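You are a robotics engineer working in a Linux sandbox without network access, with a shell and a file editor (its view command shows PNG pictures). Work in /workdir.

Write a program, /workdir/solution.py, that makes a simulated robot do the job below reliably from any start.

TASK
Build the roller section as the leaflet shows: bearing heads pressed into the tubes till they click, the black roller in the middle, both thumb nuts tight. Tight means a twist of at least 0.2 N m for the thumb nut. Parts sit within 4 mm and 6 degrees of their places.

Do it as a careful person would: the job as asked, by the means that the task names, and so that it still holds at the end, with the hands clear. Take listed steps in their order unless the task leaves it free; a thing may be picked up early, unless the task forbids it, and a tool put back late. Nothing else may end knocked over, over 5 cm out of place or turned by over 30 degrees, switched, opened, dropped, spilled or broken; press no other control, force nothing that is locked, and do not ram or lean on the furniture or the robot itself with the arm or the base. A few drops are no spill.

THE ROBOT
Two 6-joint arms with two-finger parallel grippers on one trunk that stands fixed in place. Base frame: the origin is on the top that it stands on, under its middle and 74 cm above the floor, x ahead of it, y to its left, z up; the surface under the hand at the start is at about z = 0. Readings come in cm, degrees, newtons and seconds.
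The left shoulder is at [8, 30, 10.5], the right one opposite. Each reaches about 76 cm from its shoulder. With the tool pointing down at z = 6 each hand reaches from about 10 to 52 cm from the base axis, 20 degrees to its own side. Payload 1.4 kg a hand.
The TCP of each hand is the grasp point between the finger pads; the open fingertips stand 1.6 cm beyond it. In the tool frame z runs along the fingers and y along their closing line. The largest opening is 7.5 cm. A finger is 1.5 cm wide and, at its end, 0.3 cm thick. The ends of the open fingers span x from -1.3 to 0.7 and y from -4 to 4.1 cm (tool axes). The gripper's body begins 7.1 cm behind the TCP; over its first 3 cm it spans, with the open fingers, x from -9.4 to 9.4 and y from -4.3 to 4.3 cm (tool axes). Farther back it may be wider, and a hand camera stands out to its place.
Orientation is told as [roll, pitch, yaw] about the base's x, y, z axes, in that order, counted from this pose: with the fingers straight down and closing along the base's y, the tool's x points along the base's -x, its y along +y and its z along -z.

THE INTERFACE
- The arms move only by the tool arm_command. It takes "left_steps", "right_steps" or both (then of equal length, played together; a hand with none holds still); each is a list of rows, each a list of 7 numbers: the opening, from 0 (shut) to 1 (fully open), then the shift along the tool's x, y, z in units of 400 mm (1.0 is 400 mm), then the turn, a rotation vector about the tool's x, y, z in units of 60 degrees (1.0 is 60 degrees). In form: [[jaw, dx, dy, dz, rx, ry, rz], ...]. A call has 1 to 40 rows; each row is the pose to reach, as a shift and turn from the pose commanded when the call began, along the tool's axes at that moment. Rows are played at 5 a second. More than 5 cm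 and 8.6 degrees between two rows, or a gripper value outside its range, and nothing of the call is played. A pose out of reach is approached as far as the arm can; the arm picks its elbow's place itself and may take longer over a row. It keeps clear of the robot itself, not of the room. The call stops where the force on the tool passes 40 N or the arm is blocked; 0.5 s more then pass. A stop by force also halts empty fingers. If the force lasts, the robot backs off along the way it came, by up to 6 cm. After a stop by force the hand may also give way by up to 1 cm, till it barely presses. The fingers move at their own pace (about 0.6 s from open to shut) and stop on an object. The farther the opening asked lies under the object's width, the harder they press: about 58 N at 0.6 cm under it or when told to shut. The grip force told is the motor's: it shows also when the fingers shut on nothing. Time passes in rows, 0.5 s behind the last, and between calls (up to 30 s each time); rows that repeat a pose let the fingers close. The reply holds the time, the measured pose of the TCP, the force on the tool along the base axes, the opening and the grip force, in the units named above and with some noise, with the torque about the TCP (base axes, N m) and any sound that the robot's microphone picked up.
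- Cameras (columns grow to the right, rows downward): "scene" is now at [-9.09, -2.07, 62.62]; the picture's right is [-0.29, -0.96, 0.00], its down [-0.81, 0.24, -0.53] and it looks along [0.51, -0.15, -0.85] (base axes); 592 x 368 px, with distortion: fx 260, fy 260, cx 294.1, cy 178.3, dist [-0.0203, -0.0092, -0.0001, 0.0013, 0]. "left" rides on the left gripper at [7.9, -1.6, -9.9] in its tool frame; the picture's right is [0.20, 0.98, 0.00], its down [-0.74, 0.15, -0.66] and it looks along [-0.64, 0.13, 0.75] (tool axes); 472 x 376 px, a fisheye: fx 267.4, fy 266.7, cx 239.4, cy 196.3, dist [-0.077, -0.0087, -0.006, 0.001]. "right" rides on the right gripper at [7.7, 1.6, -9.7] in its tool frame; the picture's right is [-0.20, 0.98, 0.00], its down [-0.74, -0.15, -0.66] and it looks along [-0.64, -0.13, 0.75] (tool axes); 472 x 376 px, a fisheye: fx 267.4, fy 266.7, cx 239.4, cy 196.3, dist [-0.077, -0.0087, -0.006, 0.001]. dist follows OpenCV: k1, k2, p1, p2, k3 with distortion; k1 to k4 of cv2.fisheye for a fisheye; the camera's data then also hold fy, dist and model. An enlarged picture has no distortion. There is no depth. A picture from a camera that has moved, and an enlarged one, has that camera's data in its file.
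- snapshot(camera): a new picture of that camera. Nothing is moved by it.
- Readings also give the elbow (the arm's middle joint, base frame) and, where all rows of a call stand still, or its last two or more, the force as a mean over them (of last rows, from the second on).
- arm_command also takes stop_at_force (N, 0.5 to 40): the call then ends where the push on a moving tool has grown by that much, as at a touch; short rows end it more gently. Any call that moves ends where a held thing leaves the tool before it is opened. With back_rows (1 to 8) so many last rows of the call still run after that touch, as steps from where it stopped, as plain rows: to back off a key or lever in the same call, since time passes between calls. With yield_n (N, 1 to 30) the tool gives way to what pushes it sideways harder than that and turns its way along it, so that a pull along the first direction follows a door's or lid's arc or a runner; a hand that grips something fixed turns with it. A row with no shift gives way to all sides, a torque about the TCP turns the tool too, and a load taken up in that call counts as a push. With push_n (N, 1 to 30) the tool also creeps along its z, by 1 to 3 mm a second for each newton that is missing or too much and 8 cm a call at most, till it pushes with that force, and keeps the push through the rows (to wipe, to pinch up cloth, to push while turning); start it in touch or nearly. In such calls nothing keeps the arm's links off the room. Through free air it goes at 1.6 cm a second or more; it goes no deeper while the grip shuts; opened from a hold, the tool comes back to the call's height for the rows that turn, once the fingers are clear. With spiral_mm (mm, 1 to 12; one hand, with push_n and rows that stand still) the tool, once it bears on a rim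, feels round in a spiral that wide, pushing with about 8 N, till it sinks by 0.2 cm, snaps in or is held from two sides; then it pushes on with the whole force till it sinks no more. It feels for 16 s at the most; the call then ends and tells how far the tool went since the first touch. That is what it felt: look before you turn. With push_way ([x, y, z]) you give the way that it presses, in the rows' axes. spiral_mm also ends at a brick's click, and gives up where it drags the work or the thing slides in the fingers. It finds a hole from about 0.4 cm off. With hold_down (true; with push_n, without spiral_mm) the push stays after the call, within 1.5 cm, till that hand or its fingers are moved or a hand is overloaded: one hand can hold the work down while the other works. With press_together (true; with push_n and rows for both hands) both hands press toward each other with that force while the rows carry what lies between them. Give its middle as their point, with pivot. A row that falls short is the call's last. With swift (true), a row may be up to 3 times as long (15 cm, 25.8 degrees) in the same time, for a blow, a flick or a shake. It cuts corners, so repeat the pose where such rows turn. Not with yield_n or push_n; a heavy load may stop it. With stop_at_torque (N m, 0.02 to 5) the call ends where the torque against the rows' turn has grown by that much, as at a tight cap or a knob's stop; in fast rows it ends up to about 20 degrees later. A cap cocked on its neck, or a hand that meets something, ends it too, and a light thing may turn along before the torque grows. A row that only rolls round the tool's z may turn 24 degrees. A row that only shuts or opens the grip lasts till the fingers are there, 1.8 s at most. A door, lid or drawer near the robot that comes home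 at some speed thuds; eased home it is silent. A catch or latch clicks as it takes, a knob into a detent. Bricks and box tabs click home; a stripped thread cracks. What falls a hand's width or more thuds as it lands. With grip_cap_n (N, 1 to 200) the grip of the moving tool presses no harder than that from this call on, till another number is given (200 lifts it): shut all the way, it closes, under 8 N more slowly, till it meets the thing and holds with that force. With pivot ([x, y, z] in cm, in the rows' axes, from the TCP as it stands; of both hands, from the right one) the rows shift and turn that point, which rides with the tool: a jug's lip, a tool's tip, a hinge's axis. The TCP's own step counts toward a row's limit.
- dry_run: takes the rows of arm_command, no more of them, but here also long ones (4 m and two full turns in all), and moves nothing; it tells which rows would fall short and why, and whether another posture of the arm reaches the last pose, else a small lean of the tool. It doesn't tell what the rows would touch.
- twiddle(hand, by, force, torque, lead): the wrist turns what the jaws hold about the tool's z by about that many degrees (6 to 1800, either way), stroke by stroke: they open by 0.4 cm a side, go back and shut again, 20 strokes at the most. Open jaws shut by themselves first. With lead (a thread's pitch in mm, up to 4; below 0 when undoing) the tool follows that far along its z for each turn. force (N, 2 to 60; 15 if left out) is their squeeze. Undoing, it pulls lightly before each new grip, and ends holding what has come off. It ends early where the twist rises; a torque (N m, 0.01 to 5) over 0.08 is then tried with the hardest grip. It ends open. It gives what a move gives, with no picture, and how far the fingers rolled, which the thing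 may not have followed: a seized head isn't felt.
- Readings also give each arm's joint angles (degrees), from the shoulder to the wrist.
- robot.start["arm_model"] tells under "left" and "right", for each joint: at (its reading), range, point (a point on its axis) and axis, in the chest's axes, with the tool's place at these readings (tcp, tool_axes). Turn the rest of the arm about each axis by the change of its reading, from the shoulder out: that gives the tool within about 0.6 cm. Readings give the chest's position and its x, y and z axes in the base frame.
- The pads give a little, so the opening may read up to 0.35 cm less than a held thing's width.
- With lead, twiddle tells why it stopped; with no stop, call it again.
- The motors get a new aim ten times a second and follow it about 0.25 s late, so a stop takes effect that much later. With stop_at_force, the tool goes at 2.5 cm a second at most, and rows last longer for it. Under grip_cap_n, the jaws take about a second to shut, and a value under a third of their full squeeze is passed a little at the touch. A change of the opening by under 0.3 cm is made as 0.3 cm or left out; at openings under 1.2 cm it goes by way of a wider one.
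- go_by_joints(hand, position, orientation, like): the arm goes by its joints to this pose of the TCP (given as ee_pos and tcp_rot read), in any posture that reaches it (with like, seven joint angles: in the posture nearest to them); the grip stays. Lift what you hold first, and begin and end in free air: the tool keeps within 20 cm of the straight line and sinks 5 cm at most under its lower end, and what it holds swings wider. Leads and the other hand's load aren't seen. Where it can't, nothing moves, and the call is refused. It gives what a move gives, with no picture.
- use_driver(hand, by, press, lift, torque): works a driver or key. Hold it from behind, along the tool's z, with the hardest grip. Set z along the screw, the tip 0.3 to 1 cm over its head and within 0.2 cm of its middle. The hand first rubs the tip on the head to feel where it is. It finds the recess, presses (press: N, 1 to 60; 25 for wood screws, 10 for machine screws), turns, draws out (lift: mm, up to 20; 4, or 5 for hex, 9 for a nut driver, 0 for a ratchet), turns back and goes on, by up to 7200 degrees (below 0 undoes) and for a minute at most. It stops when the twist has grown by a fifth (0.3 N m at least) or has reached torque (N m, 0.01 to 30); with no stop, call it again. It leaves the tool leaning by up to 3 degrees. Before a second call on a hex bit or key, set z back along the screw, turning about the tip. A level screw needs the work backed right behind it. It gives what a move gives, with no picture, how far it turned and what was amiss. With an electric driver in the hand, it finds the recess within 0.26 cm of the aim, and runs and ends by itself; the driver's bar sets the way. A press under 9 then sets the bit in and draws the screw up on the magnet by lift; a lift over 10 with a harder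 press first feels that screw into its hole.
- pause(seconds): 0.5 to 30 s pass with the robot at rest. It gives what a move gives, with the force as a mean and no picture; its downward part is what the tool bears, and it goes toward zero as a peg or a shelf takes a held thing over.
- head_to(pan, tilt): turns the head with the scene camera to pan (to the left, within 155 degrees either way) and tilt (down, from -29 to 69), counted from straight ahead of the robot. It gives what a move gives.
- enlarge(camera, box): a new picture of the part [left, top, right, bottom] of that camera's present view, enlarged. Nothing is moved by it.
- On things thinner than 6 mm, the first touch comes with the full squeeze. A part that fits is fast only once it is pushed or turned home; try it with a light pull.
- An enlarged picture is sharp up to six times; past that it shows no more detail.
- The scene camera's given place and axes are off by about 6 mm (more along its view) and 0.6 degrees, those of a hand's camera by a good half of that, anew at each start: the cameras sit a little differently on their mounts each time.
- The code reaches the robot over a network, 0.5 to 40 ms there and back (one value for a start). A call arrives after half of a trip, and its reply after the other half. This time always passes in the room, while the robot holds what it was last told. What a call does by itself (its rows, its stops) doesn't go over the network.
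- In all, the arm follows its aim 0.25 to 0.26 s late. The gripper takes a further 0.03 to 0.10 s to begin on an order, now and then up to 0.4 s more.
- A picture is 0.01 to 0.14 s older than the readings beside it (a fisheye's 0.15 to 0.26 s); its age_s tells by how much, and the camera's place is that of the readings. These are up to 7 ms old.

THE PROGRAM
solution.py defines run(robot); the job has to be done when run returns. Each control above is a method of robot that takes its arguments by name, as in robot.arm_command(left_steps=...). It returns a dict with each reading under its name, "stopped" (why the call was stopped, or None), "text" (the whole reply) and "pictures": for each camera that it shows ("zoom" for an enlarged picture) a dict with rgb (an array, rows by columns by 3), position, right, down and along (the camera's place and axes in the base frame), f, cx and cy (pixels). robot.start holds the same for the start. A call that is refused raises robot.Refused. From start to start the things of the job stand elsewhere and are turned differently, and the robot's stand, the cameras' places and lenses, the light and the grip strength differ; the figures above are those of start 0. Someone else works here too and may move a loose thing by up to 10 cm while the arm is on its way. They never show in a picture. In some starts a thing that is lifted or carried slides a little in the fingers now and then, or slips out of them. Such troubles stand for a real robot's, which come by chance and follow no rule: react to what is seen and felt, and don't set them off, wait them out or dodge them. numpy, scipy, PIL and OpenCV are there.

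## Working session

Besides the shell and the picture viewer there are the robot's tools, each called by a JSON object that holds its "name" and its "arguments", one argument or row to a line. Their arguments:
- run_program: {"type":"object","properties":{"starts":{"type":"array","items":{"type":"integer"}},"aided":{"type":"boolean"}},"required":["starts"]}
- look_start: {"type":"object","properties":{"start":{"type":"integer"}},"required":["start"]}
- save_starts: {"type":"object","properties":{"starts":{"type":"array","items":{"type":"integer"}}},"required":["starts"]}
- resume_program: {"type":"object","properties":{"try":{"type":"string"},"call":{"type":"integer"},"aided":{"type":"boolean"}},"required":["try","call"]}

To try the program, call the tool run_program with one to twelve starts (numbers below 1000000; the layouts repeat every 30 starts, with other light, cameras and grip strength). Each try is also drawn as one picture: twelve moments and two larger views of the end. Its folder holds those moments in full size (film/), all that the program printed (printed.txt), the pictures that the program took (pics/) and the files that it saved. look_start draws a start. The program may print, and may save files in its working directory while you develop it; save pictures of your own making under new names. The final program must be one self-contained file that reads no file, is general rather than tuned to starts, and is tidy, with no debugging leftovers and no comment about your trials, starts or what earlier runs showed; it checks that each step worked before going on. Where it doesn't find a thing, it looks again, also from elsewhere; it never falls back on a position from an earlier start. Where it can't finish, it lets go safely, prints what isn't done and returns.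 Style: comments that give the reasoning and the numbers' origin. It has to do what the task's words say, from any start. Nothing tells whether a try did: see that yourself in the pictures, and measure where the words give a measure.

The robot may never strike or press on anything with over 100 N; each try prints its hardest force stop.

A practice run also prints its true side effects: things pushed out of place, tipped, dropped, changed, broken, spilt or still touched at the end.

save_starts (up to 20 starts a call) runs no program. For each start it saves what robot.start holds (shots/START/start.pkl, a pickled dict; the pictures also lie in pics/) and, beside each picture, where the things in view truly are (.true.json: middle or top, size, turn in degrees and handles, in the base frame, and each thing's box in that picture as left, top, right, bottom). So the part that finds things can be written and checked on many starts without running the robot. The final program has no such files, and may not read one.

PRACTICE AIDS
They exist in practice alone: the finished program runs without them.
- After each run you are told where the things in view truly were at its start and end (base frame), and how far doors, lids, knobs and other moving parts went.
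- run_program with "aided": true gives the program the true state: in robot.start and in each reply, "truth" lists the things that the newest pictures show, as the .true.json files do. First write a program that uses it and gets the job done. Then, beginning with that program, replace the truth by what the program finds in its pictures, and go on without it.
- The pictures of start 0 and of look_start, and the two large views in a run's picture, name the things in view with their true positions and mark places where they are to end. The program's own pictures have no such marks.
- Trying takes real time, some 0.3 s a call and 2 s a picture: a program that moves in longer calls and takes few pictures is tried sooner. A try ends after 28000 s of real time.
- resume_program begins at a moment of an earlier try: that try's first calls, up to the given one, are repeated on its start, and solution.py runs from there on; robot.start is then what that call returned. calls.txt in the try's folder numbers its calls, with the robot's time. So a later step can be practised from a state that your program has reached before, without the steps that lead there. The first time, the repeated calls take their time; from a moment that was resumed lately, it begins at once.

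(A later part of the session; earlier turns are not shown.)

```bash
cd /workdir; cat src/p4*.py src/p5_*.py src/p5b*.py
```

```text
# ---------------------------------------------------------------- an arm's geometry

JOINTS = [0, 1, 3, 4, 5, 6]     # the third of the seven readings is no joint
STRETCHED = np.array([0, 0, 90, 0, 90, 0]) * DEG    # readings with the upper arm upright and all else level
AXES = np.array([Z, Y, Y, Y, Z, X])
LEVEL_TOOL = spin(Y, 90 * DEG)
OPEN = 7.5      # the gripper's largest opening


def finger_balls():
    """Balls (x, y, z, radius) that fill one finger, y counted from its pad.

    It is a wedge that widens toward -x, from a tip 0.3 thick and 1.6 beyond the TCP to the gripper's body.
    """
    balls = []
    for z in (1.44, .9, .3, -.3, -1., -1.7, -2.6, -3.6, -4.7, -5.8, -6.8):
        radius = np.interp(z, (-6.8, -1.6, 1.4), (1.35, .33, .16))
        back = np.interp(z, (-6.8, -3.8, -1.6, 0, 1.4), (-9.4, -4.6, -2.3, -1.2, -.65))
        count = int(np.ceil((.7 - back) / max(2 * radius, .55)))
        balls += [(x, radius, z, radius) for x in np.linspace(back + radius, .7 - radius, count)]
    return np.array(balls)


FINGER = finger_balls()
# The body begins 7.1 behind the TCP and spans x to -9.4 and y to 4.3 either way; the motor sits behind it.
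PALM = np.array([(x, y, -8.4, 1.4) for x in np.linspace(-8.2, -.4, 4) for y in np.linspace(-3.1, 3.1, 4)]
                + [(-4.4, 0, -12, 3.3), (-4.4, 0, -15.5, 3.6), (-8, 0, -11.5, 2.)])


class Chain:
    """Closed-form kinematics of an arm: a waist, three parallel hinges, a side swing and a roll."""

    def __init__(self, start, hand):
        model = start['arm_model'][hand]
        points = np.vstack([np.array(model['point'])[JOINTS], model['tcp']]) + start['chest position']
        axes = unit(np.array(model['axis'])[JOINTS])
        for i, change in enumerate(STRETCHED - np.array(model['at'])[JOINTS] * DEG):
            turn = spin(axes[i], change)
            points[i + 1:] = carry(turn, points[i + 1:] - points[i]) + points[i]
            axes[i + 1:] = carry(turn, axes[i + 1:])
        # The arms mirror each other, so some joints count the other way.
        self.signs = np.sign(np.sum(axes * AXES, 1))
        self.limits = np.sort((np.array(model['range'])[JOINTS] * DEG - STRETCHED[:, None]) * self.signs[:, None])
        self.foot = pose(points[0] * (X + Y))
        wrist = np.array([points[4, 0], points[0, 1], points[3, 2]])
        self.links = np.diff([self.foot[:3, 3], *points[1:4], wrist, points[6]], axis=0) * (X + Z)
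        tool = self.tool_reading(start, hand)
        self.mount = inverse(tool) @ camera_pose(start['pictures'][hand])
        eye = self.mount[:3, 3]
        self.stalk = np.array([(*(eye - 1.2 * self.mount[:3, 2]), 1.7)]
                              + [(*p, .9) for p in between(eye - 2 * Z, (-2, 0, -13), 2.)])

    @staticmethod
    def tool_reading(reply, hand):
        T = pose(reply[hand + '_ee_pos'])
        T[:3, :3] = Rotation.from_euler('xyz', reply[hand + '_tcp_rot'], degrees=True).as_matrix() * (-1, 1, -1)
        return T

    def frames(self, q):
        """The frames behind the six joints, and the tool's."""
        T, out = self.foot, []
        for i, (link, axis) in enumerate(zip([0 * Z, *self.links[:4], 0 * Z], AXES)):
            T = T @ pose(link, np.multiply.outer(q[..., i], axis))
            out.append(T)
        return out + [T @ pose(self.links[4]) @ LEVEL_TOOL]

    def forward(self, q):
        return self.frames(q)[-1]

    def backward(self, T):
        """Joint angles for tool poses, elbow up; NaN out of reach. Limits are not looked at."""
        T = inverse(self.foot) @ T
        R = T[..., :3, :3] @ LEVEL_TOOL[:3, :3].T
        wrist = T[..., :3, 3] - R @ self.links[4]
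        waist = np.arctan2(wrist[..., 1], wrist[..., 0])
        M = spin(Z, -waist)[..., :3, :3] @ R
        pitch = np.arctan2(-M[..., 2, 0], M[..., 0, 0])
        # In the arm's plane, as complex numbers x - iz, a turn about y is a multiplication.
        shoulder, upper, fore, last = self.links[:4] @ (1, 0, -1j)
        goal = norm(wrist[..., :2]) - 1j * wrist[..., 2] - last * np.exp(1j * pitch) - shoulder
        cosine = (abs(goal) ** 2 - abs(upper) ** 2 - abs(fore) ** 2) / (2 * abs(upper * fore))
        elbow = np.where(abs(cosine) < .995, np.arccos(np.clip(cosine, -1, 1)), np.nan) - np.angle(fore / upper)
        lean = np.angle(goal * np.conj(upper + fore * np.exp(1j * elbow)))
        return np.stack([waist, lean, elbow, pitch - lean - elbow, np.arcsin(np.clip(M[..., 1, 0], -1, 1)),
                         np.arctan2(-M[..., 1, 2], M[..., 1, 1])], -1)

    def slack(self, q):
        """The angle left to the nearest joint limit; negative beyond one."""
        return np.nan_to_num(np.minimum(q - self.limits[:, 0], self.limits[:, 1] - q).min(-1), nan=-9)

    def torques(self, q, point, force, twist=0 * Z):
        """Joint torques (N m) that make the hand exert a twist (N m), and a force at a point of the tool frame."""
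        frames = self.frames(q)
        at = carry(frames[6], np.array([point], float))[..., 0, :]
        return np.stack([np.sum(T[..., :3, :3] @ axis * (np.cross((at - T[..., :3, 3]) / 100, force) + twist), -1)
                         for T, axis in zip(frames, AXES)], -1)

    def hand_balls(self, width):
        finger = FINGER + (0, width / 2, 0, 0)
        return np.vstack([finger, finger * (1, -1, 1, 1), PALM, self.stalk])

    def balls(self, q, width):
        """Balls (x, y, z, radius) that fill the fingers, the palm and the links, in that order; sizes from pictures."""
        frames = self.frames(q)
        parts = [(frames[6], self.hand_balls(width)),
                 (frames[3], np.array([(0, 0, 0, 4.3), (4, 0, 1, 4), (7.4, 0, 4, 3.8), (7.4, 0, 7, 3.8)])),
                 (frames[2], np.array([(0, 0, 0, 5)] + [(x, 0, 5.5, 4.2) for x in range(3, 23, 4)])),
                 (frames[1], np.array([(0, 0, z, 4.8) for z in range(20, -4, -4)]))]
        return np.concatenate([np.concatenate([carry(T, b[:, :3]), np.broadcast_to(b[:, 3:], q.shape[:-1] + (len(b), 1))], -1)
                               for T, b in parts], -2)


# ---------------------------------------------------------------- finding things in the survey

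class Thing:
    def __init__(self, shape, T):
        self.shape, self.T = shape, T
        self.cradles = []       # of a board: where tubes can lie on it, in its own frame

    @property
    def kind(self):
        return KINDS.get(self.shape)

    @property
    def name(self):
        return self.kind.name if self.kind else 'frame'

    def distance(self, points):
        return self.shape.distance(carry(inverse(self.T), points))

    def bounds(self):
        middle, half = self.middle(), np.abs(self.T[:3, :3]) @ (self.shape.high - self.shape.low) / 2
        return middle - half, middle + half

    def skin(self):
        return carry(self.T, self.shape.skin)

    def sunk(self, other):
        """Whether it lies deeper in another thing than an error of sight explains."""
        return other.distance(self.skin()).min() < -.7

    def middle(self):
        return carry(self.T, self.shape.middle[None])[0]


GRID_STEP = .25     # about 3 px of the survey
GRID = np.stack(np.meshgrid(np.arange(-10, 70, GRID_STEP), np.arange(-85, 70, GRID_STEP), indexing='ij'), -1)
TOP_AREA = np.array([(2, -68), (57, 52)])      # the part of the top that is searched


def attitudes(tilts, step, turn=360, rolls=(0,)):
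    """Orientations in which a thing may lie: its z axis tilted and turned about the vertical, in degrees."""
    return [spin(Z, yaw * DEG) @ spin(Y, tilt * DEG) @ spin(Z, roll * DEG) for tilt in tilts for roll in rolls
            for yaw in (np.arange(0, turn, step) if tilt % 180 else [0])]


def resting(shape, attitude, place, floor):
    """The pose with the shape's middle over a place and its lowest point on a floor."""
    points = carry(attitude, np.vstack([shape.points, shape.skin]))
    middle = carry(attitude, shape.middle[None])[0]
    return shifted(attitude, np.r_[place[:2] - middle[:2], floor - points[:, 2].min()])


def match_map(view, shape, ways, floor, known):
    """For each orientation and each place of the grid, how well the shape's edges and colours match there.

    The picture is first laid onto the level plane through the shape's middle. In that plane the shape looks
    the same all over a block of 14 cm, so one template serves a whole block.
    """
    eye, level = view.T[:3, 3], floor + Thing(shape, resting(shape, ways[0], 0 * Z, 0)).middle()[2]
    pixels = view.project(pose(level * Z), np.dstack([GRID, 0 * GRID[..., 0]]))
    blur = view.lens.focal[0] / (1.25 * eye[2]) * (.13 + .008 * shape.size)
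    maps = np.float32(1 / (1 + (view.sample(view.to_edge, pixels, slice(None)) / blur) ** 2))
    colour = view.sample(view.colours[next(filter(None, shape.tints))], pixels) & view.lens.covers(pixels)
    spots = np.argwhere(colour)
    colour[tuple(spots.T)] = view.shows(pose(level * Z), np.c_[GRID[colour], np.zeros(len(spots))], known, near=True)
    stands_out = np.float32(colour) - cv2.blur(np.float32(colour), (int(2 * shape.size / GRID_STEP),) * 2)
    side = int(14 / GRID_STEP)
    windows = np.lib.stride_tricks.sliding_window_view(np.concatenate([maps, stands_out[None]]), (side, side), (1, 2))
    scores = np.zeros((len(ways),) + colour.shape, np.float16)
    first, last = ((TOP_AREA - GRID[0, 0]) / GRID_STEP).astype(int)
    for i in range(first[0], last[0], side):
        for j in range(first[1], last[1], side):
            if colour[i - 4:i + side + 4, j - 4:j + side + 4].sum() < 30:
                continue
            place = GRID[i + side // 2, j + side // 2]
            for k, way in enumerate(ways):
                T = resting(shape, way, place, floor)
                points, normals = view.edges(shape, T, hidden=True)
                patch = view.patches(shape, T, hidden=True)[0]
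                # The edges across the main direction count as much as those along it, or any straight rim would match.
                main, bins = np.abs(normals @ np.linalg.eigh(normals.T @ normals)[1][:, 1]) > .7, view.bins(normals)
                groups = (points[main], bins[main]), (points[~main], bins[~main]), (patch, [view.BINS] * len(patch))
                for points, layers in groups:
                    pick = np.linspace(0, len(points) - 1, min(len(points), 32)).astype(int)
                    rays = carry(T, points[pick]) - eye
                    cells = ((eye + rays * (level - eye[2]) / rays[:, 2:])[:, :2] - place) / GRID_STEP + (i, j)
                    cells = np.clip(np.rint(cells).astype(int), 0, np.array(windows.shape[1:3]) - 1)
                    found = windows[np.array(layers, int)[pick], cells[:, 0], cells[:, 1]]
                    scores[k, i:i + side, j:j + side] += .5 * found.sum(0) / max(len(pick), 1)
    return scores


def find(view, shape, ways, count, known, cov, floor=BOARD_TOP / 2):
    """Up to `count` things of a shape in the view, best first, leaving out what is known already."""
    scores = match_map(view, shape, ways, floor, known)
    best = np.float32(scores.max(0))
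    peaks = np.argwhere((best >= cv2.dilate(best, np.ones((7, 7)))) & (best > .5))
    things = []
    for rank, (i, j) in enumerate(peaks[np.argsort(-best[tuple(peaks.T)])][:2 * count + 5]):
        near, tried, top = scores[:, i - 2:i + 3, j - 2:j + 3].max((1, 2)), [], 0
        for k in np.argsort(-near):
            # The map tells little of how a small thing lies, so at the best places many ways are tried.
            enough = len(tried) >= (30 if rank < count and top < SURE + .15 else 4)
            if not enough and near[k] > near.max() - .25 and all(norm(gap(ways[k], way)) > 10 * DEG for way in tried):
                tried.append(ways[k])
                sight = fit(view, shape, resting(shape, ways[k], GRID[i, j], floor), cov, known)
                thing = Thing(shape, sight.T)
                shown = sight.count / len(view.edges(shape, sight.T, hidden=True)[0])
                thing.score, thing.cov = (sight.score - .5 * (sight.edges - sight.weakest)) * shown ** .2, sight.cov
                if not any(thing.sunk(other) for other in known if BOARD not in (shape, other.shape)):
                    things.append(thing)
                    top = max(top, thing.score)
    found, twins = [], [other for other in known if other.shape is shape]
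    for thing in sorted(things, key=lambda thing: -thing.score):
        # What fills the same part of the picture as a known twin or a better match is the same thing.
        if view.shows(np.eye(4), 2 * thing.skin() - view.T[:3, 3], twins + found).mean() > .5:
            found.append(thing)
    return found[:count]


def laid_flat(T, eye):
    """A pose moved along the line of sight onto the top, and made level."""
    return pose(eye + (T[:3, 3] - eye) * eye[2] / (eye[2] - T[2, 3]), np.arctan2(T[1, 0], T[0, 0]) * Z)


def level(view, flats, things):
    """Correct the camera's pose, given to 0.6 cm and 0.6 degrees, so that the flat things stand on the top."""
    def residuals(step):
        out = [step / np.repeat([.6, .6 * DEG], 3)]
        for thing in flats:
            T = nudged(view.T, step) @ inverse(view.T) @ thing.T
            root = np.linalg.cholesky((thing.cov + spread(.05, .2))[2:5, 2:5])
            out.append(np.linalg.solve(root, [T[2, 3], -T[1, 2], T[0, 2]]))
        return np.concatenate(out)

    camera = nudged(view.T, least_squares(residuals, np.zeros(6), loss='soft_l1').x)
    for thing in things:
        thing.T = camera @ inverse(view.T) @ thing.T
    for thing in flats:
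        thing.T = laid_flat(thing.T, camera[:3, 3])
    view.T = camera


def set_down(thing, eye, supports):
    """A picture tells a distance poorly: move the thing along the line of sight, up to 2.5 cm, till it rests."""
    ray = unit(thing.middle() - eye)
    points = carry(thing.T, np.vstack([thing.shape.points, thing.shape.skin]))
    shifts = np.arange(-2.5, 2.5, .05)
    moved = points + np.multiply.outer(shifts, ray)[:, None]
    free = np.min([moved[..., 2]] + [support.distance(moved) for support in supports], (0, 2)) > 0
    touches = shifts[:-1][free[:-1] & ~free[1:]]
    if len(touches):
        thing.T = shifted(thing.T, min(touches, key=abs) * ray)


# ---------------------------------------------------------------- the loose parts and how to hold them

ANY_TURN = spin(Z, np.arange(0, 360, 15) * DEG)


class Grasps:
    """Tool poses in a thing's frame, with the thing's width there and how poor a hold each gives."""

    def __init__(self, poses, widths, costs):
        self.poses, self.widths, self.costs = np.array(poses), np.array(widths), np.array(costs)

    def only(self, keep):
        return Grasps(self.poses[keep], self.widths[keep], self.costs[keep])


def grasps_on(shape, seats, tilts):
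    """Grasps across the z axis at seats (z, width, roll, cost), where no other step of the shape is in the way.

    Tilt 0 comes from +z; a positive tilt lowers the camera's side. A narrow thing may be held nearer to the
    fingertips, which are 1.6 cm beyond the TCP; these have to pass the axis of a round one.
    """
    rows, depths = [], np.array([0, .35, .7, 1, 1.3] + [1.6, 2] * (not shape.round.any()))
    for z, width, roll, cost in seats:
        finger = FINGER + (0, width / 2 + .03, 0, 0)
        balls = np.vstack([finger, finger * (1, -1, 1, 1), PALM + (0, 0, 0, .5)])
        for tilt in tilts:
            poses = spin(Z, roll * DEG) @ pose(z * Z, (180 - tilt) * DEG * Y) @ pose(np.outer(-depths, Z))
            free = (shape.distance(carry(poses @ pose(.25 * Z), balls[:, :3])) > balls[:, 3]).all(1)
            rows += [(poses[i], width, cost + .8 * depths[i] ** 2) for i in np.flatnonzero(free)[:1 if width > 4.8 else None]]
    return Grasps(*zip(*rows))


class Kind:
    """A sort of loose part: its weight, the ways it may lie, its turns onto itself about z, and its grasps.

    `rests` are the ways in which it may be put down on the bare top, each with a cost if it could roll.
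    """

    def __init__(self, name, shape, weight, ways, rests, seats, tilts, turns=ANY_TURN):
        self.name, self.weight, self.ways, self.rests, self.turns = name, weight, ways, rests, turns
        self.grasps = grasps_on(shape, seats, tilts)
        self.doubt = spread((.7, .7, .6), 3 if shape.size > 10 else 11)     # of a match in the survey


ALL_ROUND = np.arange(-170, 181, 10)
ACROSS = ALL_ROUND[np.abs(np.abs(ALL_ROUND) - 90) <= 40]
FLIPS = spin(X, np.array([0, np.pi]))
# Weights (N) are estimates from the parts' sizes and materials. The tilts are those of a part that stands, lies
# on its side or leans on a rim; the seats are its steps, and along a long part the farther out the poorer.
HEAD_WEIGHT = .3
KINDS = {
    HEAD: Kind('bearing head', HEAD, HEAD_WEIGHT, attitudes((0, 35, 77, 132, 180), 30),
               [([pose()], 0), (attitudes((77,), 90), 8)],
               [(1.75, 2 * AXLE_RADIUS, 0, 0), (FLANGE / 2, 5, 0, 1), (-.8, 4.48, 0, 1)], ALL_ROUND),
    NUT: Kind('thumb nut', NUT, .1, attitudes(range(0, 181, 30), 30),
              [([pose()], 0), (attitudes((90,), 90), 8)], [(1.25, 2 * NUT_RADIUS, 0, 0)], ALL_ROUND),
    GUIDE: Kind('side guide', GUIDE, 1., attitudes((90,), 3, 180, (0, 90)), [(attitudes((90,), 45, 180), 0)],
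                [(z, width, roll, (z / 5) ** 2) for z in (-6, -3.75, -2, 0, 2, 3.75, 6)
                 for width, roll in ((1.8, 0), (2.4, 90))], ACROSS, spin(Z, np.array([0, np.pi])))}
for name, shapes, weight in (('steel tube', STEEL, 2.9), ('black tube', BLACK, 1.5)):
    for heads, shape in enumerate(shapes):
        KINDS[shape] = Kind(name, shape, weight + heads * HEAD_WEIGHT, attitudes((90, 0), 5, 360 if heads == 1 else 180),
                            [(attitudes((90,), 90), 6)],
                            [(z, 2 * TUBE_RADIUS, 0, (z / 3.5) ** 2) for z in np.arange(-4.5, 5, 1.5)], ACROSS)
```

```bash
cd /workdir; cat src/p6*.py
```

```text
# ---------------------------------------------------------------- driving an arm

# Each joint acts as a spring toward its aim; the force readings give the stiffness (N m per radian).
STIFFNESS = np.array([80, 80, 80, 10, 10, 10])
# How far a joint comes to rest behind its aim, unloaded and per N m that it bears, and how much that scatters;
# measured as aims less readings.
FRICTION, LOAD_FRICTION = np.array([[.35, .1, .45, .45, .55, .6], [0, .27, .12, .5, .7, 0]]) * DEG
SCATTER = .13 * DEG
# How far a link trails its motor, and how far it sags per N m; measured as readings less what the hand's camera sees.
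PLAY, SAG = np.array([[.17, .03, .01, .04, .06, .06], [0, .08, 0, .45, .55, 0]]) * DEG
HAND_WEIGHT, HAND_MIDDLE = 10, (-4.4, 0, -10)       # about 1 kg, in the middle of the gripper's body
# What is unknown about an arm, as standard deviations: the joints' zeros, the foot's place and tilt, and the
# camera's place and turn on its mount.
ARM_DOUBT = np.r_[np.array([.7, .7, .6, 3.5, 2, 3.5]) * DEG, 1.4, .6, .5, np.array([.3, 1.1, .01]) * DEG,
                  .35, .35, .7, np.full(3, .3 * DEG)]
BERTH = 4.5     # the robot's own guard keeps about this much farther from its feet and long links than they reach
# Ways round an obstacle that are tried first: over it, and for a load also past the frame's corners.
DETOURS = np.array([(0, 0, z) for z in (3, 6, 9, 13, 20)] + [(x, 0, z) for x in (-6, 6) for z in (3, 8)])
ROUND_FRAME = np.array([(x * (FRAME_END + 3), y * (WALL_OUT + 1), 12) for x in (-1, 1) for y in (-1, 1)])
JOINT_SETS = (np.arange(64)[:, None] >> np.arange(6)) % 2       # every choice among the six joints


class Cloud:
    """Balls as an obstacle."""

    def __init__(self, balls):
        self.balls = balls

    def bounds(self):
        return (self.balls[:, :3] - self.balls[:, 3:]).min(0), (self.balls[:, :3] + self.balls[:, 3:]).max(0)

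    def distance(self, points):
        parts = np.array_split(points, 1 + len(points) // 5000)     # to spare memory
        return np.concatenate([(cdist(part, self.balls[:, :3]) - self.balls[:, 3]).min(1) for part in parts])

    def leeway(self, eyes, points):
        """For each eye, by how much its lines of sight to some points miss the balls."""
        centres, least = self.balls[:, :3] - eyes[:, None], np.inf
        for way in points[:, None, None] - eyes[:, None]:
            along = np.clip(np.sum(centres * way, -1) / norm(way) ** 2, 0, 1)
            least = np.minimum(least, (norm(along[..., None] * way - centres) - self.balls[:, 3]).min(1))
        return least


class Limb(Cloud):
    """A part of the other arm."""


class Arm:
    """One arm, driven by its true joint angles: its errors, friction and load are allowed for here."""

    def __init__(self, cell, hand):
        self.cell, self.hand = cell, hand
        self.side = 1 if hand == 'left' else -1
        self.read = Chain(cell.reply, hand)
        self.lens = Lens(cell.reply['pictures'][hand])
        self.set_errors(0 * ARM_DOUBT)
        self.motors = self.aim = self.read.backward(Chain.tool_reading(cell.reply, hand))
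        self.aim_sure = False
        self.way = np.zeros(6)          # the side of its play on which each motor stands, -1 to 1
        self.trim = np.zeros(6)         # the part of the load that is not accounted for, as an angle
        self.opening = OPEN
        self.calibrated = False
        self.shunned = []               # postures that it has failed to get to or to work in
        self.busy = False               # holding something for the other hand to work on
        self.held, self.held_width, self.grip = None, 0, np.eye(4)

    def set_errors(self, errors):
        self.errors, self.true = errors, copy.copy(self.read)
        self.true.foot = nudged(self.read.foot, errors[6:12])
        self.true.mount = self.read.mount @ pose(errors[12:15], errors[15:])
        self.true.limits = self.read.limits + errors[:6, None]

    def sense(self):
        motors = self.read.backward(Chain.tool_reading(self.cell.reply, self.hand))
        self.motors, self.way = motors, np.clip(self.way + (motors - self.motors) / PLAY, -1, 1)
        if self.held:
            self.held.T = self.tool() @ self.grip

    def load(self, q):
        """Joint torques that bear what the hand holds."""
        if self.held is None:
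            return 0 * q
        return self.true.torques(q, carry(self.grip, self.held.shape.middle[None])[0], self.held.kind.weight * Z)

    def burden(self, q):
        """Joint torques that bear the hand with its load; the robot itself allows for the hand alone."""
        return self.true.torques(q, HAND_MIDDLE, HAND_WEIGHT * Z) + self.load(q)

    def bend(self, q, way):
        """True joint angles less read ones."""
        return self.errors[:6] - way * PLAY - SAG * self.burden(q)

    def q(self):
        return self.motors + self.bend(self.motors + self.errors[:6], self.way)

    def tool(self):
        return self.true.forward(self.q())

    def camera(self):
        return self.tool() @ self.true.mount

    def width(self):
        return self.cell.reply[self.hand + '_grip_width']

    def has_lost(self):
        return self.width() < self.held_width - .5      # the pads give by 0.35 cm at the most

    def balls(self):
        return self.true.balls(self.q(), self.width())

    def limbs(self, q, width):
        """The arm as the other one has to see it: the fingers, the palm, the wrist, and the long links."""
        parts = np.split(self.true.balls(q, width), np.cumsum([2 * len(FINGER), len(PALM) + len(self.true.stalk), 4]))
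        return [Limb(part) for part in parts[:3]] + [Limb(parts[3] + (0, 0, 0, BERTH))]

    def dislike(self, q):
        """A cost of postures near the shunned ones, so that the next plan differs."""
        return sum((5 * np.exp(-(norm((q - bad) * (1, 1, 1, 1, 1, .5)) / .6) ** 2) for bad in self.shunned), 0 * q[..., 0])

    def failure(self, why):
        self.shunned.append(self.q())
        return Setback(why)

    def friction(self, q):
        return FRICTION + LOAD_FRICTION * np.abs(self.burden(q))

    def aims(self, path, force, point=0 * Z):
        """The aims under which the arm follows a finely sampled path, and the joints' ways along it.

        On the way, a point of the tool frame is to exert a force.
        """
        ways = [self.way]
        for step in np.diff(path, axis=0):
            ways.append(np.clip(ways[-1] + step / (.06 * DEG), -1, 1))
        ways = np.array(ways)
        pull = ways * self.friction(path) + self.trim + (self.load(path) + self.true.torques(path, point, force)) / STIFFNESS
        return path - self.bend(path, ways) + pull, ways

    def within_limits(self, aims):
        return np.clip(aims, *(self.read.limits + (.3 * DEG, -.3 * DEG)).T)

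    def command(self, aims, swift=False):
        """Play one row for each aim; returns why the arm stopped early, if it did."""
        aims = self.within_limits(aims)
        for part in np.split(aims, range(40, len(aims), 40)):
            steps = inverse(self.read.forward(self.aim)) @ self.read.forward(part)
            rows = np.c_[np.full(len(part), self.opening / OPEN), steps[:, :3, 3] / 40, rotvec(steps[:, :3, :3]) / (60 * DEG)]
            reply = self.cell.call('arm_command', swift=swift, **{self.hand + '_steps': rows.tolist()})
            self.aim = part[-1]
            stop = reply['stopped'] or ('fell short' if 'as far as the arm can' in reply['text'] else None)
            if stop:
                self.cell.recover_aims()
                self.shunned += [self.aim + self.errors[:6]] * (stop == 'fell short')
                return stop
        return None

    def recover_aim(self, reply):
        """Estimate the aim from readings at rest: the force read is the joints' pull toward their aims."""
        force = reply.get(self.hand + '_mean force', reply[self.hand + '_contact_force'])
        pull = self.read.torques(self.motors, 0 * Z, np.array(force), np.array(reply[self.hand + '_moment']))
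        self.aim, self.aim_sure = self.motors - pull / STIFFNESS, False

    def renew_aim(self):
        """Make the aim exactly known again, by the one call that takes an absolute pose. Only in free air."""
        aim = self.within_limits(self.aim)
        T = self.read.forward(aim)
        like = np.insert((aim * self.read.signs + STRETCHED) / DEG, 2, 0)
        turn = Rotation.from_matrix(T[:3, :3] * (-1, 1, -1)).as_euler('xyz', degrees=True)
        try:
            self.cell.call('go_by_joints', hand=self.hand, position=T[:3, 3].tolist(), orientation=turn.tolist(),
                           like=like.tolist())
            self.aim, self.aim_sure = aim, True
        except Setback:
            pass        # the estimate serves till the next chance

    def drive(self, aims, pace=1.):
        """Go through aims, easing in and out; pace 1 is 4.5 cm or 8 degrees a row, just under a row's limits."""
        aims = refined(np.vstack([self.aim, aims]))
        steps = gap(*(self.read.forward(part) for part in (aims[1:], aims[:-1])))
        effort = np.r_[0, np.cumsum(np.maximum(norm(steps[:, :3]) / 4.5, norm(steps[:, 3:]) / (8 * DEG)) + 1e-9)]
        count = int(np.ceil(effort[-1] / pace + 1.3))
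        speeds = np.minimum(np.minimum(np.arange(1, count + 1) * .5, np.arange(count, 0, -1) * .37), 1)
        marks = np.r_[np.cumsum(speeds) / speeds.sum(), 1] * effort[-1]
        stop = self.command(np.stack([np.interp(marks, effort, column) for column in aims.T], 1), swift=pace > 1)
        if stop:
            raise Setback(f'the {self.hand} arm stopped: {stop}')

    def follow(self, path, pace=1., force=0 * Z):
        """Go through true joint angles."""
        aims, ways = self.aims(refined(path), force)
        self.drive(aims, pace)
        self.way = np.where(np.abs(path - path[-1]).max(0) > 2 * DEG, ways[-1], self.way)
        self.sense()

    def line(self, goals):
        """True joint angles along straight lines through one or more tool poses."""
        stops, legs = [self.tool(), *goals.reshape(-1, 4, 4)], []
        for start, goal in zip(stops, stops[1:]):
            step = gap(goal, start)
            count = int(max(norm(step[:3]) / .5, norm(step[3:]) / (2 * DEG))) + 2
            legs.append(nudged(start, np.outer(np.linspace(0, 1, count), step)))
        return self.true.backward(np.vstack(legs))

    def slide(self, goals, pace=.3):
        path = self.line(goals)
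        if self.true.slack(path).min() < -DEG:
            raise Setback(f'the {self.hand} arm does not reach')
        self.follow(path, pace)

    def draw_off(self, by, pace=.2):
        """Shift the hand straight, as far of the way as the arm reaches."""
        path = self.line(shifted(self.tool(), by))
        path = path[np.logical_and.accumulate(self.true.slack(path) > -DEG)]
        if len(path) > 1:
            self.follow(path, pace)

    def settle(self, goal, points=np.zeros((1, 3)), within=.07, tries=6, upright=.4):
        """Bring some points of the tool frame to where the goal has them; returns the miss in cm.

        Each joint that moves adds its scatter, so as few as serve are moved. The others' aims are put in the
        middle of their friction, where they stay still. Height counts by the factor `upright`.
        """
        def miss(q):
            T = self.true.forward(q)
            apart = (carry(goal, points) - carry(T, points)) * (1, 1, upright) / np.sqrt(len(points))
            return np.r_[apart.ravel(), 3.5 * gap(goal, T)[3:]]

        urge = np.zeros(6)
        for attempt in range(tries + 1):
            q, before = self.q(), self.motors
            error = miss(q)
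            note('   settle', norm(error), gap(goal, self.tool())[:3])
            if norm(error) < within or attempt == tries or not norm(error) < 4:
                return norm(error)
            effects = -slopes(miss, q) * JOINT_SETS[1:, None]
            steps = np.linalg.solve(np.swapaxes(effects, 1, 2) @ effects + np.eye(6), (error @ effects)[..., None])
            left = ((error - (effects @ steps)[..., 0]) ** 2).sum(1) + .6 * SCATTER ** 2 * (effects ** 2).sum((1, 2))
            step = steps[left.argmin(), :, 0]
            way = np.sign(step)
            urge = np.where(urge * way > 0, urge, 0)
            step += np.abs(way) * (way - self.way) * PLAY
            pull = way * self.friction(q) + self.load(q) / STIFFNESS
            aim = before + step + pull + self.trim + urge - way * SCATTER
            stop = self.command(np.array([aim, aim]))
            if stop:
                raise Setback(f'the {self.hand} arm stopped: {stop}')
            moved = way * (self.motors - before) > .08 * DEG
            self.trim += moved * .4 * (aim - self.motors - pull - self.trim)
            urge = np.where(moved, urge / 2, urge + way * .17 * DEG)

    def jaws(self, opening):
        self.opening = float(np.clip(opening, 0, OPEN))
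        self.command(np.array([self.aim] * 2))

    def relax(self):
        """Stop pushing, so that the hand stays where it is when its fingers open."""
        self.trim = 0 * self.trim
        with suppress(Setback):     # after a stop it no longer pushes either
            self.drive(self.motors[None], .5)

    def push(self, force, point=0 * Z):
        """Aim so that a point of the tool frame exerts a force where it is; returns why the arm stopped, if it did."""
        aim = self.aims(self.q()[None], force, point)[0][0]
        return self.command(self.aim + np.outer((.35, .7, 1, 1), aim - self.aim))

    def room(self, q, obstacles, width=None, held=None, grip=None, far=3., top=True):
        """For each posture, the least distance from the arm and what it carries to the obstacles and the top."""
        if not len(q):
            return np.zeros(0)
        balls = self.true.balls(q, self.width() if width is None else width)[:, :-3]    # the shoulder stays put
        fingers, hand = 2 * len(FINGER), len(self.true.hand_balls(0))
        balls[:, fingers:, 3] += .4         # all but the fingers is known less well
        links = slice(hand + 4, balls.shape[1])
        if held is not None:
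            skin = carry(self.true.forward(q) @ grip, held.skin[::1 + len(held.skin) // 150])
            balls = np.hstack([balls, np.dstack([skin, np.full(skin.shape[:2], .1)])])
        room = np.full(len(q), float(far))
        if top:
            some = balls[:, np.r_[:fingers:3, fingers:hand, links.stop:balls.shape[1]:3]]
            local = carry(inverse(self.true.frames(q)[1]), some[..., :3])
            to_upper_arm = norm(local - np.clip(local, -3, 22) * Z) - some[..., 3] - BERTH - 1
            room = np.min([room, (balls[..., 2] - balls[..., 3]).min(1), to_upper_arm.min(1)], 0)
        for obstacle in obstacles:
            low, high = obstacle.bounds()
            radii = balls[..., 3].copy()
            radii[:, links] += BERTH * isinstance(obstacle, Limb)
            reach = radii[..., None] + far
            rows, columns = np.nonzero(((balls[..., :3] > low - reach) & (balls[..., :3] < high + reach)).all(-1))
            if len(rows):
                np.minimum.at(room, rows, obstacle.distance(balls[rows, columns, :3]) - radii[rows, columns])
        return room

    def route(self, goal, margin=2.):
        """A path to a posture that keeps a margin, or near its ends as much as they leave.

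        Random postures are joined into a road map; only the legs of the shortest way are tested.
        """
        obstacles = self.cell.obstacles(self)
        load = (self.held.shape, self.grip) if self.held else (None, None)

        def room(q):
            return self.room(q, obstacles, None, *load, far=margin + .1)

        nodes = ends = np.array([self.q(), goal])
        tools, allowed, growth = self.true.forward(ends), room(ends) - .25, min(.09 * margin ** 2, .4)

        def clear(q):
            away = norm(self.true.forward(q)[:, None, :3, 3] - tools[:, :3, 3])
            return room(q) > np.minimum((allowed + growth * np.maximum(away - 1, 0)).min(1), margin)

        def passable(a, b):
            fine = refined(nodes[[a, b]], 1.5 * DEG)
            return all(clear(part).all() for part in (fine[3::6], fine) if len(part))

        # The plain detours rise from the direct way, or swing the waist before or after the other joints.
        direct = self.true.forward(np.linspace(*ends, 5))
        direct[:, 2, 3] = np.linspace(*tools[:, 2, 3], 5)
        detours = shifted(direct, DETOURS[:, None])
        if self.held:
            corners = carry(self.cell.frame.T, ROUND_FRAME)
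            detours = np.vstack([detours, shifted(direct, corners[:, None] - direct[:, :3, 3])])
        risen = self.true.backward(detours)
        swung = np.dstack([risen[:, ::-4, :1], risen[:, ::4, 1:]])
        tested = {}
        for scatter in (0, .1, .2, .3, .45, .6, .8, 1.1):
            # Random ones lift the hand more often than not: the shoulder and elbow turn back.
            noise = RANDOM.normal(size=(40, 6)) * (.4, .4, .4, .7, .6, .6) + (0, -.4, -.3, 0, 0, 0)
            vias = ends[0] + RANDOM.beta(.3, .3, (40, 1)) * (ends[1] - ends[0]) + scatter * noise
            vias = vias if scatter else np.vstack([*risen, *swung])
            vias = np.clip(vias[np.isfinite(vias).all(1)], *(self.true.limits + (5 * DEG, -5 * DEG)).T)
            nodes = np.vstack([nodes, vias[clear(vias)]])
            costs = (cdist(nodes, nodes) + .4) ** 2     # long legs are seldom free, so short ones come first
            if self.held:
                costs *= 1 + np.mean([self.cell.hazard(self.held, self.true.forward(q)[..., :3, 3])
                                      for q in np.linspace(nodes, nodes[:, None], 7)], 0)
            for leg, free in tested.items():
                costs[leg] = costs[leg[::-1]] = costs[leg] if free else np.inf
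            for _ in range(80):
                before, stops = dijkstra(costs, indices=1, return_predecessors=True)[1], [0]
                while before[stops[-1]] >= 0:
                    stops.append(before[stops[-1]])
                if stops[-1] != 1:
                    break
                for leg in zip(stops, stops[1:]):
                    if leg not in tested:
                        tested[leg] = passable(*leg)
                    if not tested[leg]:
                        costs[leg] = costs[leg[::-1]] = np.inf
                        break
                else:
                    return nodes[stops]
        if margin < 1:
            self.shunned.append(goal)
            raise Setback(f'no free way for the {self.hand} arm')
        return self.route(goal, .6 * margin)

    def travel(self, goal, margin=2.):
        if not self.aim_sure:
            self.renew_aim()
        self.trim = 0 * self.trim
        self.follow(self.route(goal, margin), .7 if self.held else 1.)

    def park(self):
        """Swing out sideways, clear of the scene camera's view; a loaded hand stays over the top."""
        goal = np.array([(10 if self.held else 105) * self.side, 15, -5, 62, 0, 0]) * DEG
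        if norm(self.q() - goal) > 10 * DEG:
            self.travel(goal, 3.)


def refined(path, step=.5 * DEG):
    """A path through joint angles with further points, so that no joint moves more than a step between two."""
    legs = [np.linspace(a, b, int(np.abs(b - a).max() / step) + 2)[1:] for a, b in zip(path, path[1:])]
    return np.vstack([path[:1], *legs])
```

```bash
cd /workdir; cat src/p7*.py
```

```text
# ---------------------------------------------------------------- the work place

FLAT_DOUBT = spread(.8, (.7, .7, 2))
# What a survey looks for, large and telling things first: the ways each may lie, a match's doubt, and the floor.
SOUGHT = {BLOCK: ([pose()], spread((.7, .7, .1), .3), BOARD_TOP),
          **{shape: (KINDS[shape].ways, KINDS[shape].doubt, BOARD_TOP / 2)
             for shape in (*BLACK[::-1], *STEEL[::-1], GUIDE, HEAD, NUT)},
          BOARD: (attitudes((0,), 1, rolls=range(0, 180, 3)), FLAT_DOUBT, 0)}
# Places that a hand's camera searches for a lost part, spread over what the arms can reach.
LOOKOUTS = [(x, y, 0) for x in (38, 20) for y in (25, -35, -5, 45, -55)]


def blocks(*boxes):
    return Thing(Shape([box(*ranges) for ranges in boxes], pitch=9), pose())


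class Cell:
    """The robot, its calibration and what it knows of the things before it."""

    def __init__(self, robot):
        self.robot, self.reply = robot, robot.start
        self.left, self.right = self.arms = [Arm(self, hand) for hand in ('left', 'right')]
        self.frame, self.things, self.decoys = None, [], []
        self.missing = [BLOCK, BLACK[0]] + 2 * [STEEL[0], GUIDE, NUT, BOARD] + 6 * [HEAD]
        self.fixtures = [Thing(Shape([rod(4.5, (0, 60))], pitch=9), pose())]      # the camera's mast
        self.fixtures += [Thing(Shape([box((-4.5, 4.5), (-11, 11), (0, 1 + BERTH))], pitch=9), arm.read.foot)
                          for arm in self.arms]
        # Till the top has been seen, all of it counts as full, and its far side as walled off.
        self.leaflet = blocks(((52, 70), (-60, 60), (0, 30)))
        self.clutter, self.bare = [blocks(((15, 56), (-60, 60), (0, 7)))], np.zeros((0, 4))
        self.scene, self.scene_lens = None, None
        self.moved, self.heard, self.setbacks = False, '', 0

    def call(self, name, **arguments):
        try:
            reply = getattr(self.robot, name)(**arguments)
        except self.robot.Refused as refusal:
            raise Setback(f'{name} was refused: {refusal}') from refusal
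        self.heard += reply.get('heard') or ''
        if 'left_ee_pos' in reply:
            self.reply, self.moved = reply, name != 'pause'
            for arm in self.arms:
                arm.sense()
        return reply

    def recover_aims(self):
        """A stop of one arm sets the aims of both anew."""
        reply = self.call('pause', seconds=.6)
        for arm in self.arms:
            arm.recover_aim(reply)

    def other(self, arm):
        return self.right if arm is self.left else self.left

    def holder(self, thing):
        return next((arm for arm in self.arms if arm.held is thing), None)

    def all_of(self, *shapes):
        return [thing for thing in self.things if thing.shape in shapes]

    def surroundings(self, *but):
        return [thing for thing in self.things + self.fixtures + self.clutter + [self.leaflet] if thing not in but]

    def body(self, arm):
        return arm.limbs(arm.q(), arm.width())

    def obstacles(self, arm, *but):
        return self.surroundings(arm.held, *but) + self.body(self.other(arm))

    def balls(self):
        return np.vstack([arm.balls() for arm in self.arms])

    def hazard(self, thing, places):
        """How bad it would be to lose a thing at some places: high up, near the top's edges, or over the frame."""
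        aside = norm(places[..., :2] - np.clip(places[..., :2], *(TOP_AREA + [[12], [-12]])))
        over_frame = (np.abs(carry(inverse(self.frame.T), places)[..., :2]) < (FRAME_END, WALL_IN)).all(-1)
        return (np.maximum(places[..., 2] - 10, 0) + aside) / 3 + over_frame * (20 if thing.shape is NUT else 2)

    def travel(self, arm, q, margin=2.):
        """Go to a posture; the other arm, unless it is at work, first makes way if it is near."""
        other = self.other(arm)
        if not other.busy and arm.room(q[None], self.body(other), far=12, top=False)[0] < 10:
            other.park()
        arm.travel(q, margin)

    # Pictures.

    def look(self, arm, box=None):
        """A view by the hand's camera, enlarged if a box is given."""
        if self.moved:
            self.call('pause', seconds=.5)      # a picture is up to 0.26 s old, and the arm 0.25 s late
        if box is None:
            picture = self.call('snapshot', camera=arm.hand)['pictures'][arm.hand]
        else:
            picture = self.call('enlarge', camera=arm.hand, box=[int(c) for c in box])['pictures']['zoom']
        return View(picture, arm.camera(), self.balls())

    def close_up(self, arm, points, margin=1.3):
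        """A view of some points by the hand's camera, enlarged as far as they allow."""
        local = carry(inverse(arm.camera()), points)
        pixels = arm.lens.pixels(local)
        pixels = pixels[arm.lens.covers(pixels)]
        if not len(pixels):
            return self.look(arm)
        half = (pixels.max(0) - pixels.min(0)) / 2 + margin * arm.lens.focal / norm(local).mean()
        half = np.maximum(half, max(half.max() * .6, 35))
        corners = np.clip((pixels.max(0) + pixels.min(0)) / 2 + np.outer((-1, 1), half), 0, arm.lens.size)
        return self.look(arm, None if half.max() > 150 else corners.ravel())

    def survey(self):
        """The top, four times enlarged, with both arms out of the way; if a part is lost, also right before the robot."""
        if self.frame is None:      # till the frame is found, each try looks another way
            self.call('head_to', pan=(0, 20, -20)[self.setbacks % 3], tilt=55)
            picture = self.call('snapshot', camera='scene')['pictures']['scene']
            self.scene, self.scene_lens = camera_pose(picture), Lens(picture)
        for arm in sorted(self.arms, key=lambda arm: -arm.tool()[2, 3]):
            arm.park()
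        # Tiles of a quarter of the picture each way, overlapping by 4 px, are centred on the middle of the top.
        corners = np.array([(x, y, z) for x in (14, 52) for y in (-60, 48) for z in (0, 6)])
        pixels = self.scene_lens.pixels(carry(inverse(self.scene), corners))
        left, top = (pixels.min(0) + pixels.max(0)) / 2 - (2 * 142, 88)
        rows = 3 if self.frame and any(shape in KINDS for shape in self.missing) else 2
        tiles = [self.call('enlarge', camera='scene', box=[u, v, u + 146, v + 92])['pictures']['zoom']
                 for u in range(int(np.clip(left, 0, 20)), 450, 142)
                 for v in np.minimum(int(top) + 88 * np.arange(rows), self.scene_lens.size[1] - 92).tolist()]
        return View(stitched(tiles), self.scene, self.balls())

    def vantages(self, arm, points, distances, slant, share=1.):
        """Postures in which the hand's camera shows a share of some points, at most `slant` off the vertical."""
        low, high = (arm.true.limits + (8 * DEG, -8 * DEG)).T
        q = RANDOM.uniform(np.maximum(low, np.array([-90, -20, -60, -70, -60, -110]) * DEG),
                           np.minimum(high, np.array([90, 70, 70, 110, 60, 110]) * DEG), (100000, 6))
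        eyes = arm.true.forward(q) @ arm.true.mount
        toward = eyes[:, :3, 3] - points.mean(0)
        keep = (norm(toward) > distances[0]) & (norm(toward) < distances[1]) & (angle(toward, Z) < slant)
        local = carry(inverse(eyes[keep]), points)
        pixels = arm.lens.pixels(local)
        # The hand fills the picture's lower part.
        q = q[keep][(arm.lens.covers(pixels) & (local[..., 2] > 5) & (pixels[..., 1] < 225)).mean(1) >= share][:400]
        return q[arm.room(q, self.surroundings(arm.held), far=5) > 4]

    # Keeping track of things.

    def sight(self, view, thing, cov, enough=.9):
        """A thing's pose in a view. Unless enough edges match near its known pose, a wider range is tried too."""
        def merit(match):       # the farther off, the likelier a chance match
            return match.score - .15 * min(norm(gap(match.T, thing.T)[:3]), 1.5)

        others = [other for other in self.things if other is not thing]
        sight = fit(view, thing.shape, thing.T, cov, others)
        for wider in (1, 9, 9):
            if sight.edges < enough:
                sight = max(sight, fit(view, thing.shape, thing.T, wider * cov, others), key=merit)
        note('  sight', thing.name, sight.edges, sight.score, sight.count,
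             gap(sight.T, thing.T)[:3], angle(sight.T[:3, 2], thing.T[:3, 2]) / DEG, true_error(thing, sight.T))
        return sight

    def drift(self, view, thing):
        """How far across the line of sight a survey has a thing from its known pose; infinite if it is not there.

        The frame and the boards stand on the top, which tells their distance; so their poses are corrected.
        """
        flat = thing is self.frame or thing.shape is BOARD
        sight = self.sight(view, thing, spread(.3, 1 if thing.shape.size > 10 else 4))
        if sight.edges < .55 if flat else sight.score < SURE - .1:      # the long edges alone make up half
            return np.inf
        ends = np.array([thing.shape.low, thing.shape.high]) if flat else thing.shape.ends
        drift = norm(view.project(sight.T, ends) - view.project(thing.T, ends)).max() / view.scale(thing.T)
        if flat and drift > .2:
            thing.T = laid_flat(sight.T, view.T[:3, 3])
        return drift

    def lose(self, thing):
        self.things.remove(thing)
        self.missing.append(thing.shape)

    def take_stock(self):
        """See in a survey whether all is where it is thought to be, and look for what is not."""
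        view, first = self.survey(), self.frame is None
        if first or np.isinf(self.drift(view, self.frame)):
            self.find_frame(view)
        if first:
            leaning = [spin(Z, yaw * DEG) @ spin(Y, LEAFLET_LEAN * DEG) for yaw in range(-15, 16, 2)]
            for foot in find(view, LEAFLET_FOOT, leaning, 1, self.things, spread((1, 1, .15), (.3, .5, 2)), 0):
                self.leaflet = Thing(LEAFLET, foot.T) if foot.score > SURE - .2 else self.leaflet
        for thing in list(self.things):
            in_view = not self.holder(thing) and view.shows(thing.T, thing.shape.skin, []).mean() > .7
            if thing is not self.frame and in_view and self.drift(view, thing) > (9 if thing.shape is BOARD else .8):
                self.lose(thing)
        found = self.find_missing(view, SOUGHT)
        if first:
            level(view, [self.frame] + self.all_of(BOARD), self.things + [self.leaflet])
            self.scene = view.T
        for thing in [self.frame] + self.all_of(BOARD):
            thing.T = laid_flat(thing.T, view.T[:3, 3])
        for thing in found:
            if thing.kind:
                set_down(thing, view.T[:3, 3], self.all_of(BOARD))
            if thing.shape in STEEL + BLACK:
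                self.note_cradle(thing)
        if not any(arm.held for arm in self.arms):      # a loaded hand hides some of the top
            self.map_top(view)

    def note_cradle(self, tube):
        """A tube that lies level on a board has not rolled off, so it lies in a cradle."""
        for board in self.all_of(BOARD):
            T = inverse(board.T) @ tube.T
            if (abs(T[2, 2]) < .1 and (np.abs(T[:3, 3] - (BOARD_TOP + TUBE_RADIUS) * Z) < (*BOARD.high[:2], .5)).all()
                    and all(norm(T[:3, 3] - cradle[:3, 3]) > 4 for cradle in board.cradles)):
                board.cradles.append(T)

    def find_frame(self, view):
        """Its x axis is to point away from the left arm; once it holds parts, they tell its ends apart."""
        shape = self.frame.shape if self.frame else FRAME
        found = find(view, shape, attitudes((0,), 1, rolls=range(0, 180 if shape is FRAME else 360, 3)), 1, [], FLAT_DOUBT, FEET)
        if not found or found[0].score < SURE - .2:
            raise Setback('the frame is not in sight')
        if shape is FRAME and found[0].T[:3, 0] @ (1, -.3, 0) < 0:
            found[0].T = found[0].T @ spin(Z, np.pi)
        self.things = found + [thing for thing in self.things if thing is not self.frame]
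        self.frame = found[0]
        note('frame', self.frame.score, self.frame.T[:3, 3], self.frame.T[:3, 0])

    def find_missing(self, view, shapes, least=SURE):
        """Search a view for the missing things of some shapes; returns those found."""
        found = []
        for shape in shapes:
            if shape in self.missing:
                ways, doubt, floor = SOUGHT[shape]
                decoys = [decoy for decoy in self.decoys if decoy.shape is shape]
                known = self.things + decoys + [self.leaflet] * (self.leaflet.shape is LEAFLET)
                for thing in find(view, shape, ways, self.missing.count(shape), known, doubt, floor):
                    note('found', thing.name, thing.score, thing.middle(), true_error(thing) if thing.kind else '')
                    if thing.score > least:
                        self.missing.remove(shape)
                        self.things.append(thing)
                        found.append(thing)
        return found

    def look_around(self, shape, places):
        """Search for a missing part from above, with a hand's camera, at one place after the other."""
        for place in np.array(places, float):
            arm = min(self.arms, key=lambda arm: norm(place - arm.true.foot[:3, 3]) + 25 * bool(arm.held))
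            patch = place + 9 * circle(8)
            postures = self.vantages(arm, patch, (24, 34), 40 * DEG)
            if len(postures):
                self.travel(arm, postures[norm(postures - arm.q()).argmin()])
                view, found = self.close_up(arm, patch, 4), None
                for thing in self.find_missing(view, [shape]):
                    set_down(thing, view.T[:3, 3], self.all_of(BOARD))
                    found = thing
                if found:
                    return found
        return None

    def map_top(self, view):
        """Note where the top is bare, and fill what is neither bare nor known with balls, as low heaps."""
        points = np.dstack([GRID, 0 * GRID[..., 0]])[::2, ::2]
        pixels = view.project(pose(), points)
        bare = view.sample(view.colours['top'], pixels) & view.lens.covers(pixels) & (points[..., 0] > 8)
        heaped = ~bare & (points[..., 0] > 12)      # the arms' feet reach that far
        heaped[heaped] = view.shows(pose(), points[heaped], self.things + [self.leaflet], near=True)
        room, height = (2 * GRID_STEP * cv2.distanceTransform(np.uint8(mask), cv2.DIST_L2, 5)
                        for mask in (cv2.medianBlur(np.uint8(bare), 3), heaped))
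        self.bare = np.dstack([points, room])[::4, ::4].reshape(-1, 4)
        heaps = np.dstack([points, np.minimum(height - .5, 6)])[::3, ::3].reshape(-1, 4)
        kept = np.zeros((1, 4))
        for ball in heaps[np.argsort(-heaps[:, 3])][:np.sum(heaps[:, 3] > 1)]:
            if (norm(kept[:, :3] - ball[:3]) - .7 * kept[:, 3]).min() > 0:
                kept = np.vstack([kept, ball])
        self.clutter = [Cloud(kept[side]) for side in (kept[:, 1] > 0, kept[:, 1] <= 0) if side.any()]

    # Calibration.

    def calibrate(self, arm, count=8):
        """Find an arm's errors from pictures that its camera takes of the frame, whose pose is known."""
        frame, records, doubt = self.frame, [], np.diag(ARM_DOUBT ** 2)

        def misplaced(errors, motors, way, seen):
            arm.set_errors(errors)
            q = motors + arm.bend(motors + errors[:6], way)
            return gap(arm.true.forward(q) @ arm.true.mount @ seen, frame.T)

        def residuals(errors):
            weights, *rest = map(np.array, zip(*records))
            return np.r_[errors / ARM_DOUBT, np.einsum('nij,nj->ni', weights, misplaced(errors, *rest)).ravel()]

        arm.set_errors(0 * ARM_DOUBT)
        for q in self.viewpoints(arm, count):
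            arm.travel(q, 3.5)
            view, errors, motors = self.look(arm), arm.errors, arm.motors
            effect = slopes(lambda e: misplaced(e, motors, arm.way, inverse(view.T) @ frame.T), errors)
            cov = 1.5 * effect @ doubt @ effect.T + spread(.15, .3)
            others = [thing for thing in self.things if thing is not frame]
            sight = max((fit(view, FRAME, frame.T, cov, others) for _ in range(3)), key=lambda sight: sight.score)
            sight = fit(view, FRAME, sight.T, spread(1, 3), others, search=False)
            note('cal', arm.hand, sight.edges, sight.count, gap(sight.T, frame.T))
            if sight.edges > .55:
                # Beyond the fit, the joints' play leaves about 0.04 cm and 0.1 degrees unexplained.
                weight = np.linalg.inv(np.linalg.cholesky(sight.cov + spread(.04, .1)))
                records.append((weight, motors, arm.way, inverse(view.T) @ sight.T))
                solved = least_squares(residuals, errors, loss='soft_l1', x_scale=ARM_DOUBT, max_nfev=12)
                errors, doubt = solved.x, np.linalg.inv(solved.jac.T @ solved.jac)
            arm.set_errors(errors)
        note('errors', arm.hand, errors / np.r_[[DEG] * 6, [1] * 3, [DEG] * 3, [1] * 3, [DEG] * 3], solved.fun[len(errors):].std())
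        if len(records) < count - 2 or solved.fun[len(errors):].std() > 2:
            raise Setback(f'the {arm.hand} camera\'s pictures of the frame do not agree')
        if self.drift(self.survey(), frame) > .25:
            raise Setback('the frame was moved while it was looked at')
        arm.calibrated = True

    def viewpoints(self, arm, count):
        """Postures with the frame in clear view that together tell most about the arm's errors."""
        corners = np.array([(x, y, WALL_TOP) for x in (-FRAME_END, -4, 4, FRAME_END) for y in (-WALL_OUT, WALL_OUT)])
        q = self.vantages(arm, carry(self.frame.T, corners), (18, 36), 58 * DEG, .75)
        if len(q) < count:
            raise Setback(f'the {arm.hand} camera cannot be brought to look at the frame')
        seen = inverse(arm.true.forward(q) @ arm.true.mount) @ self.frame.T

        def misplaced(errors):
            arm.set_errors(errors)
            return gap(arm.true.forward(q + arm.bend(q, 0)) @ arm.true.mount @ seen, self.frame.T)

        errors = arm.errors
        effects = slopes(misplaced, errors) * ARM_DOUBT / np.r_[[.06] * 3, [.15 * DEG] * 3][:, None]
        arm.set_errors(errors)
        known, chosen = np.eye(len(errors)), []
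        for _ in range(count):
            gains = np.linalg.slogdet(known + np.swapaxes(effects, 1, 2) @ effects)[1]
            gains[chosen] = 0
            chosen.append(gains.argmax())
            known += effects[chosen[-1]].T @ effects[chosen[-1]]
        tour = [arm.q()]
        while chosen:
            chosen.sort(key=lambda i: -np.abs(q[i] - tour[-1]).max())
            tour.append(q[chosen.pop()])
        return tour[1:]
```

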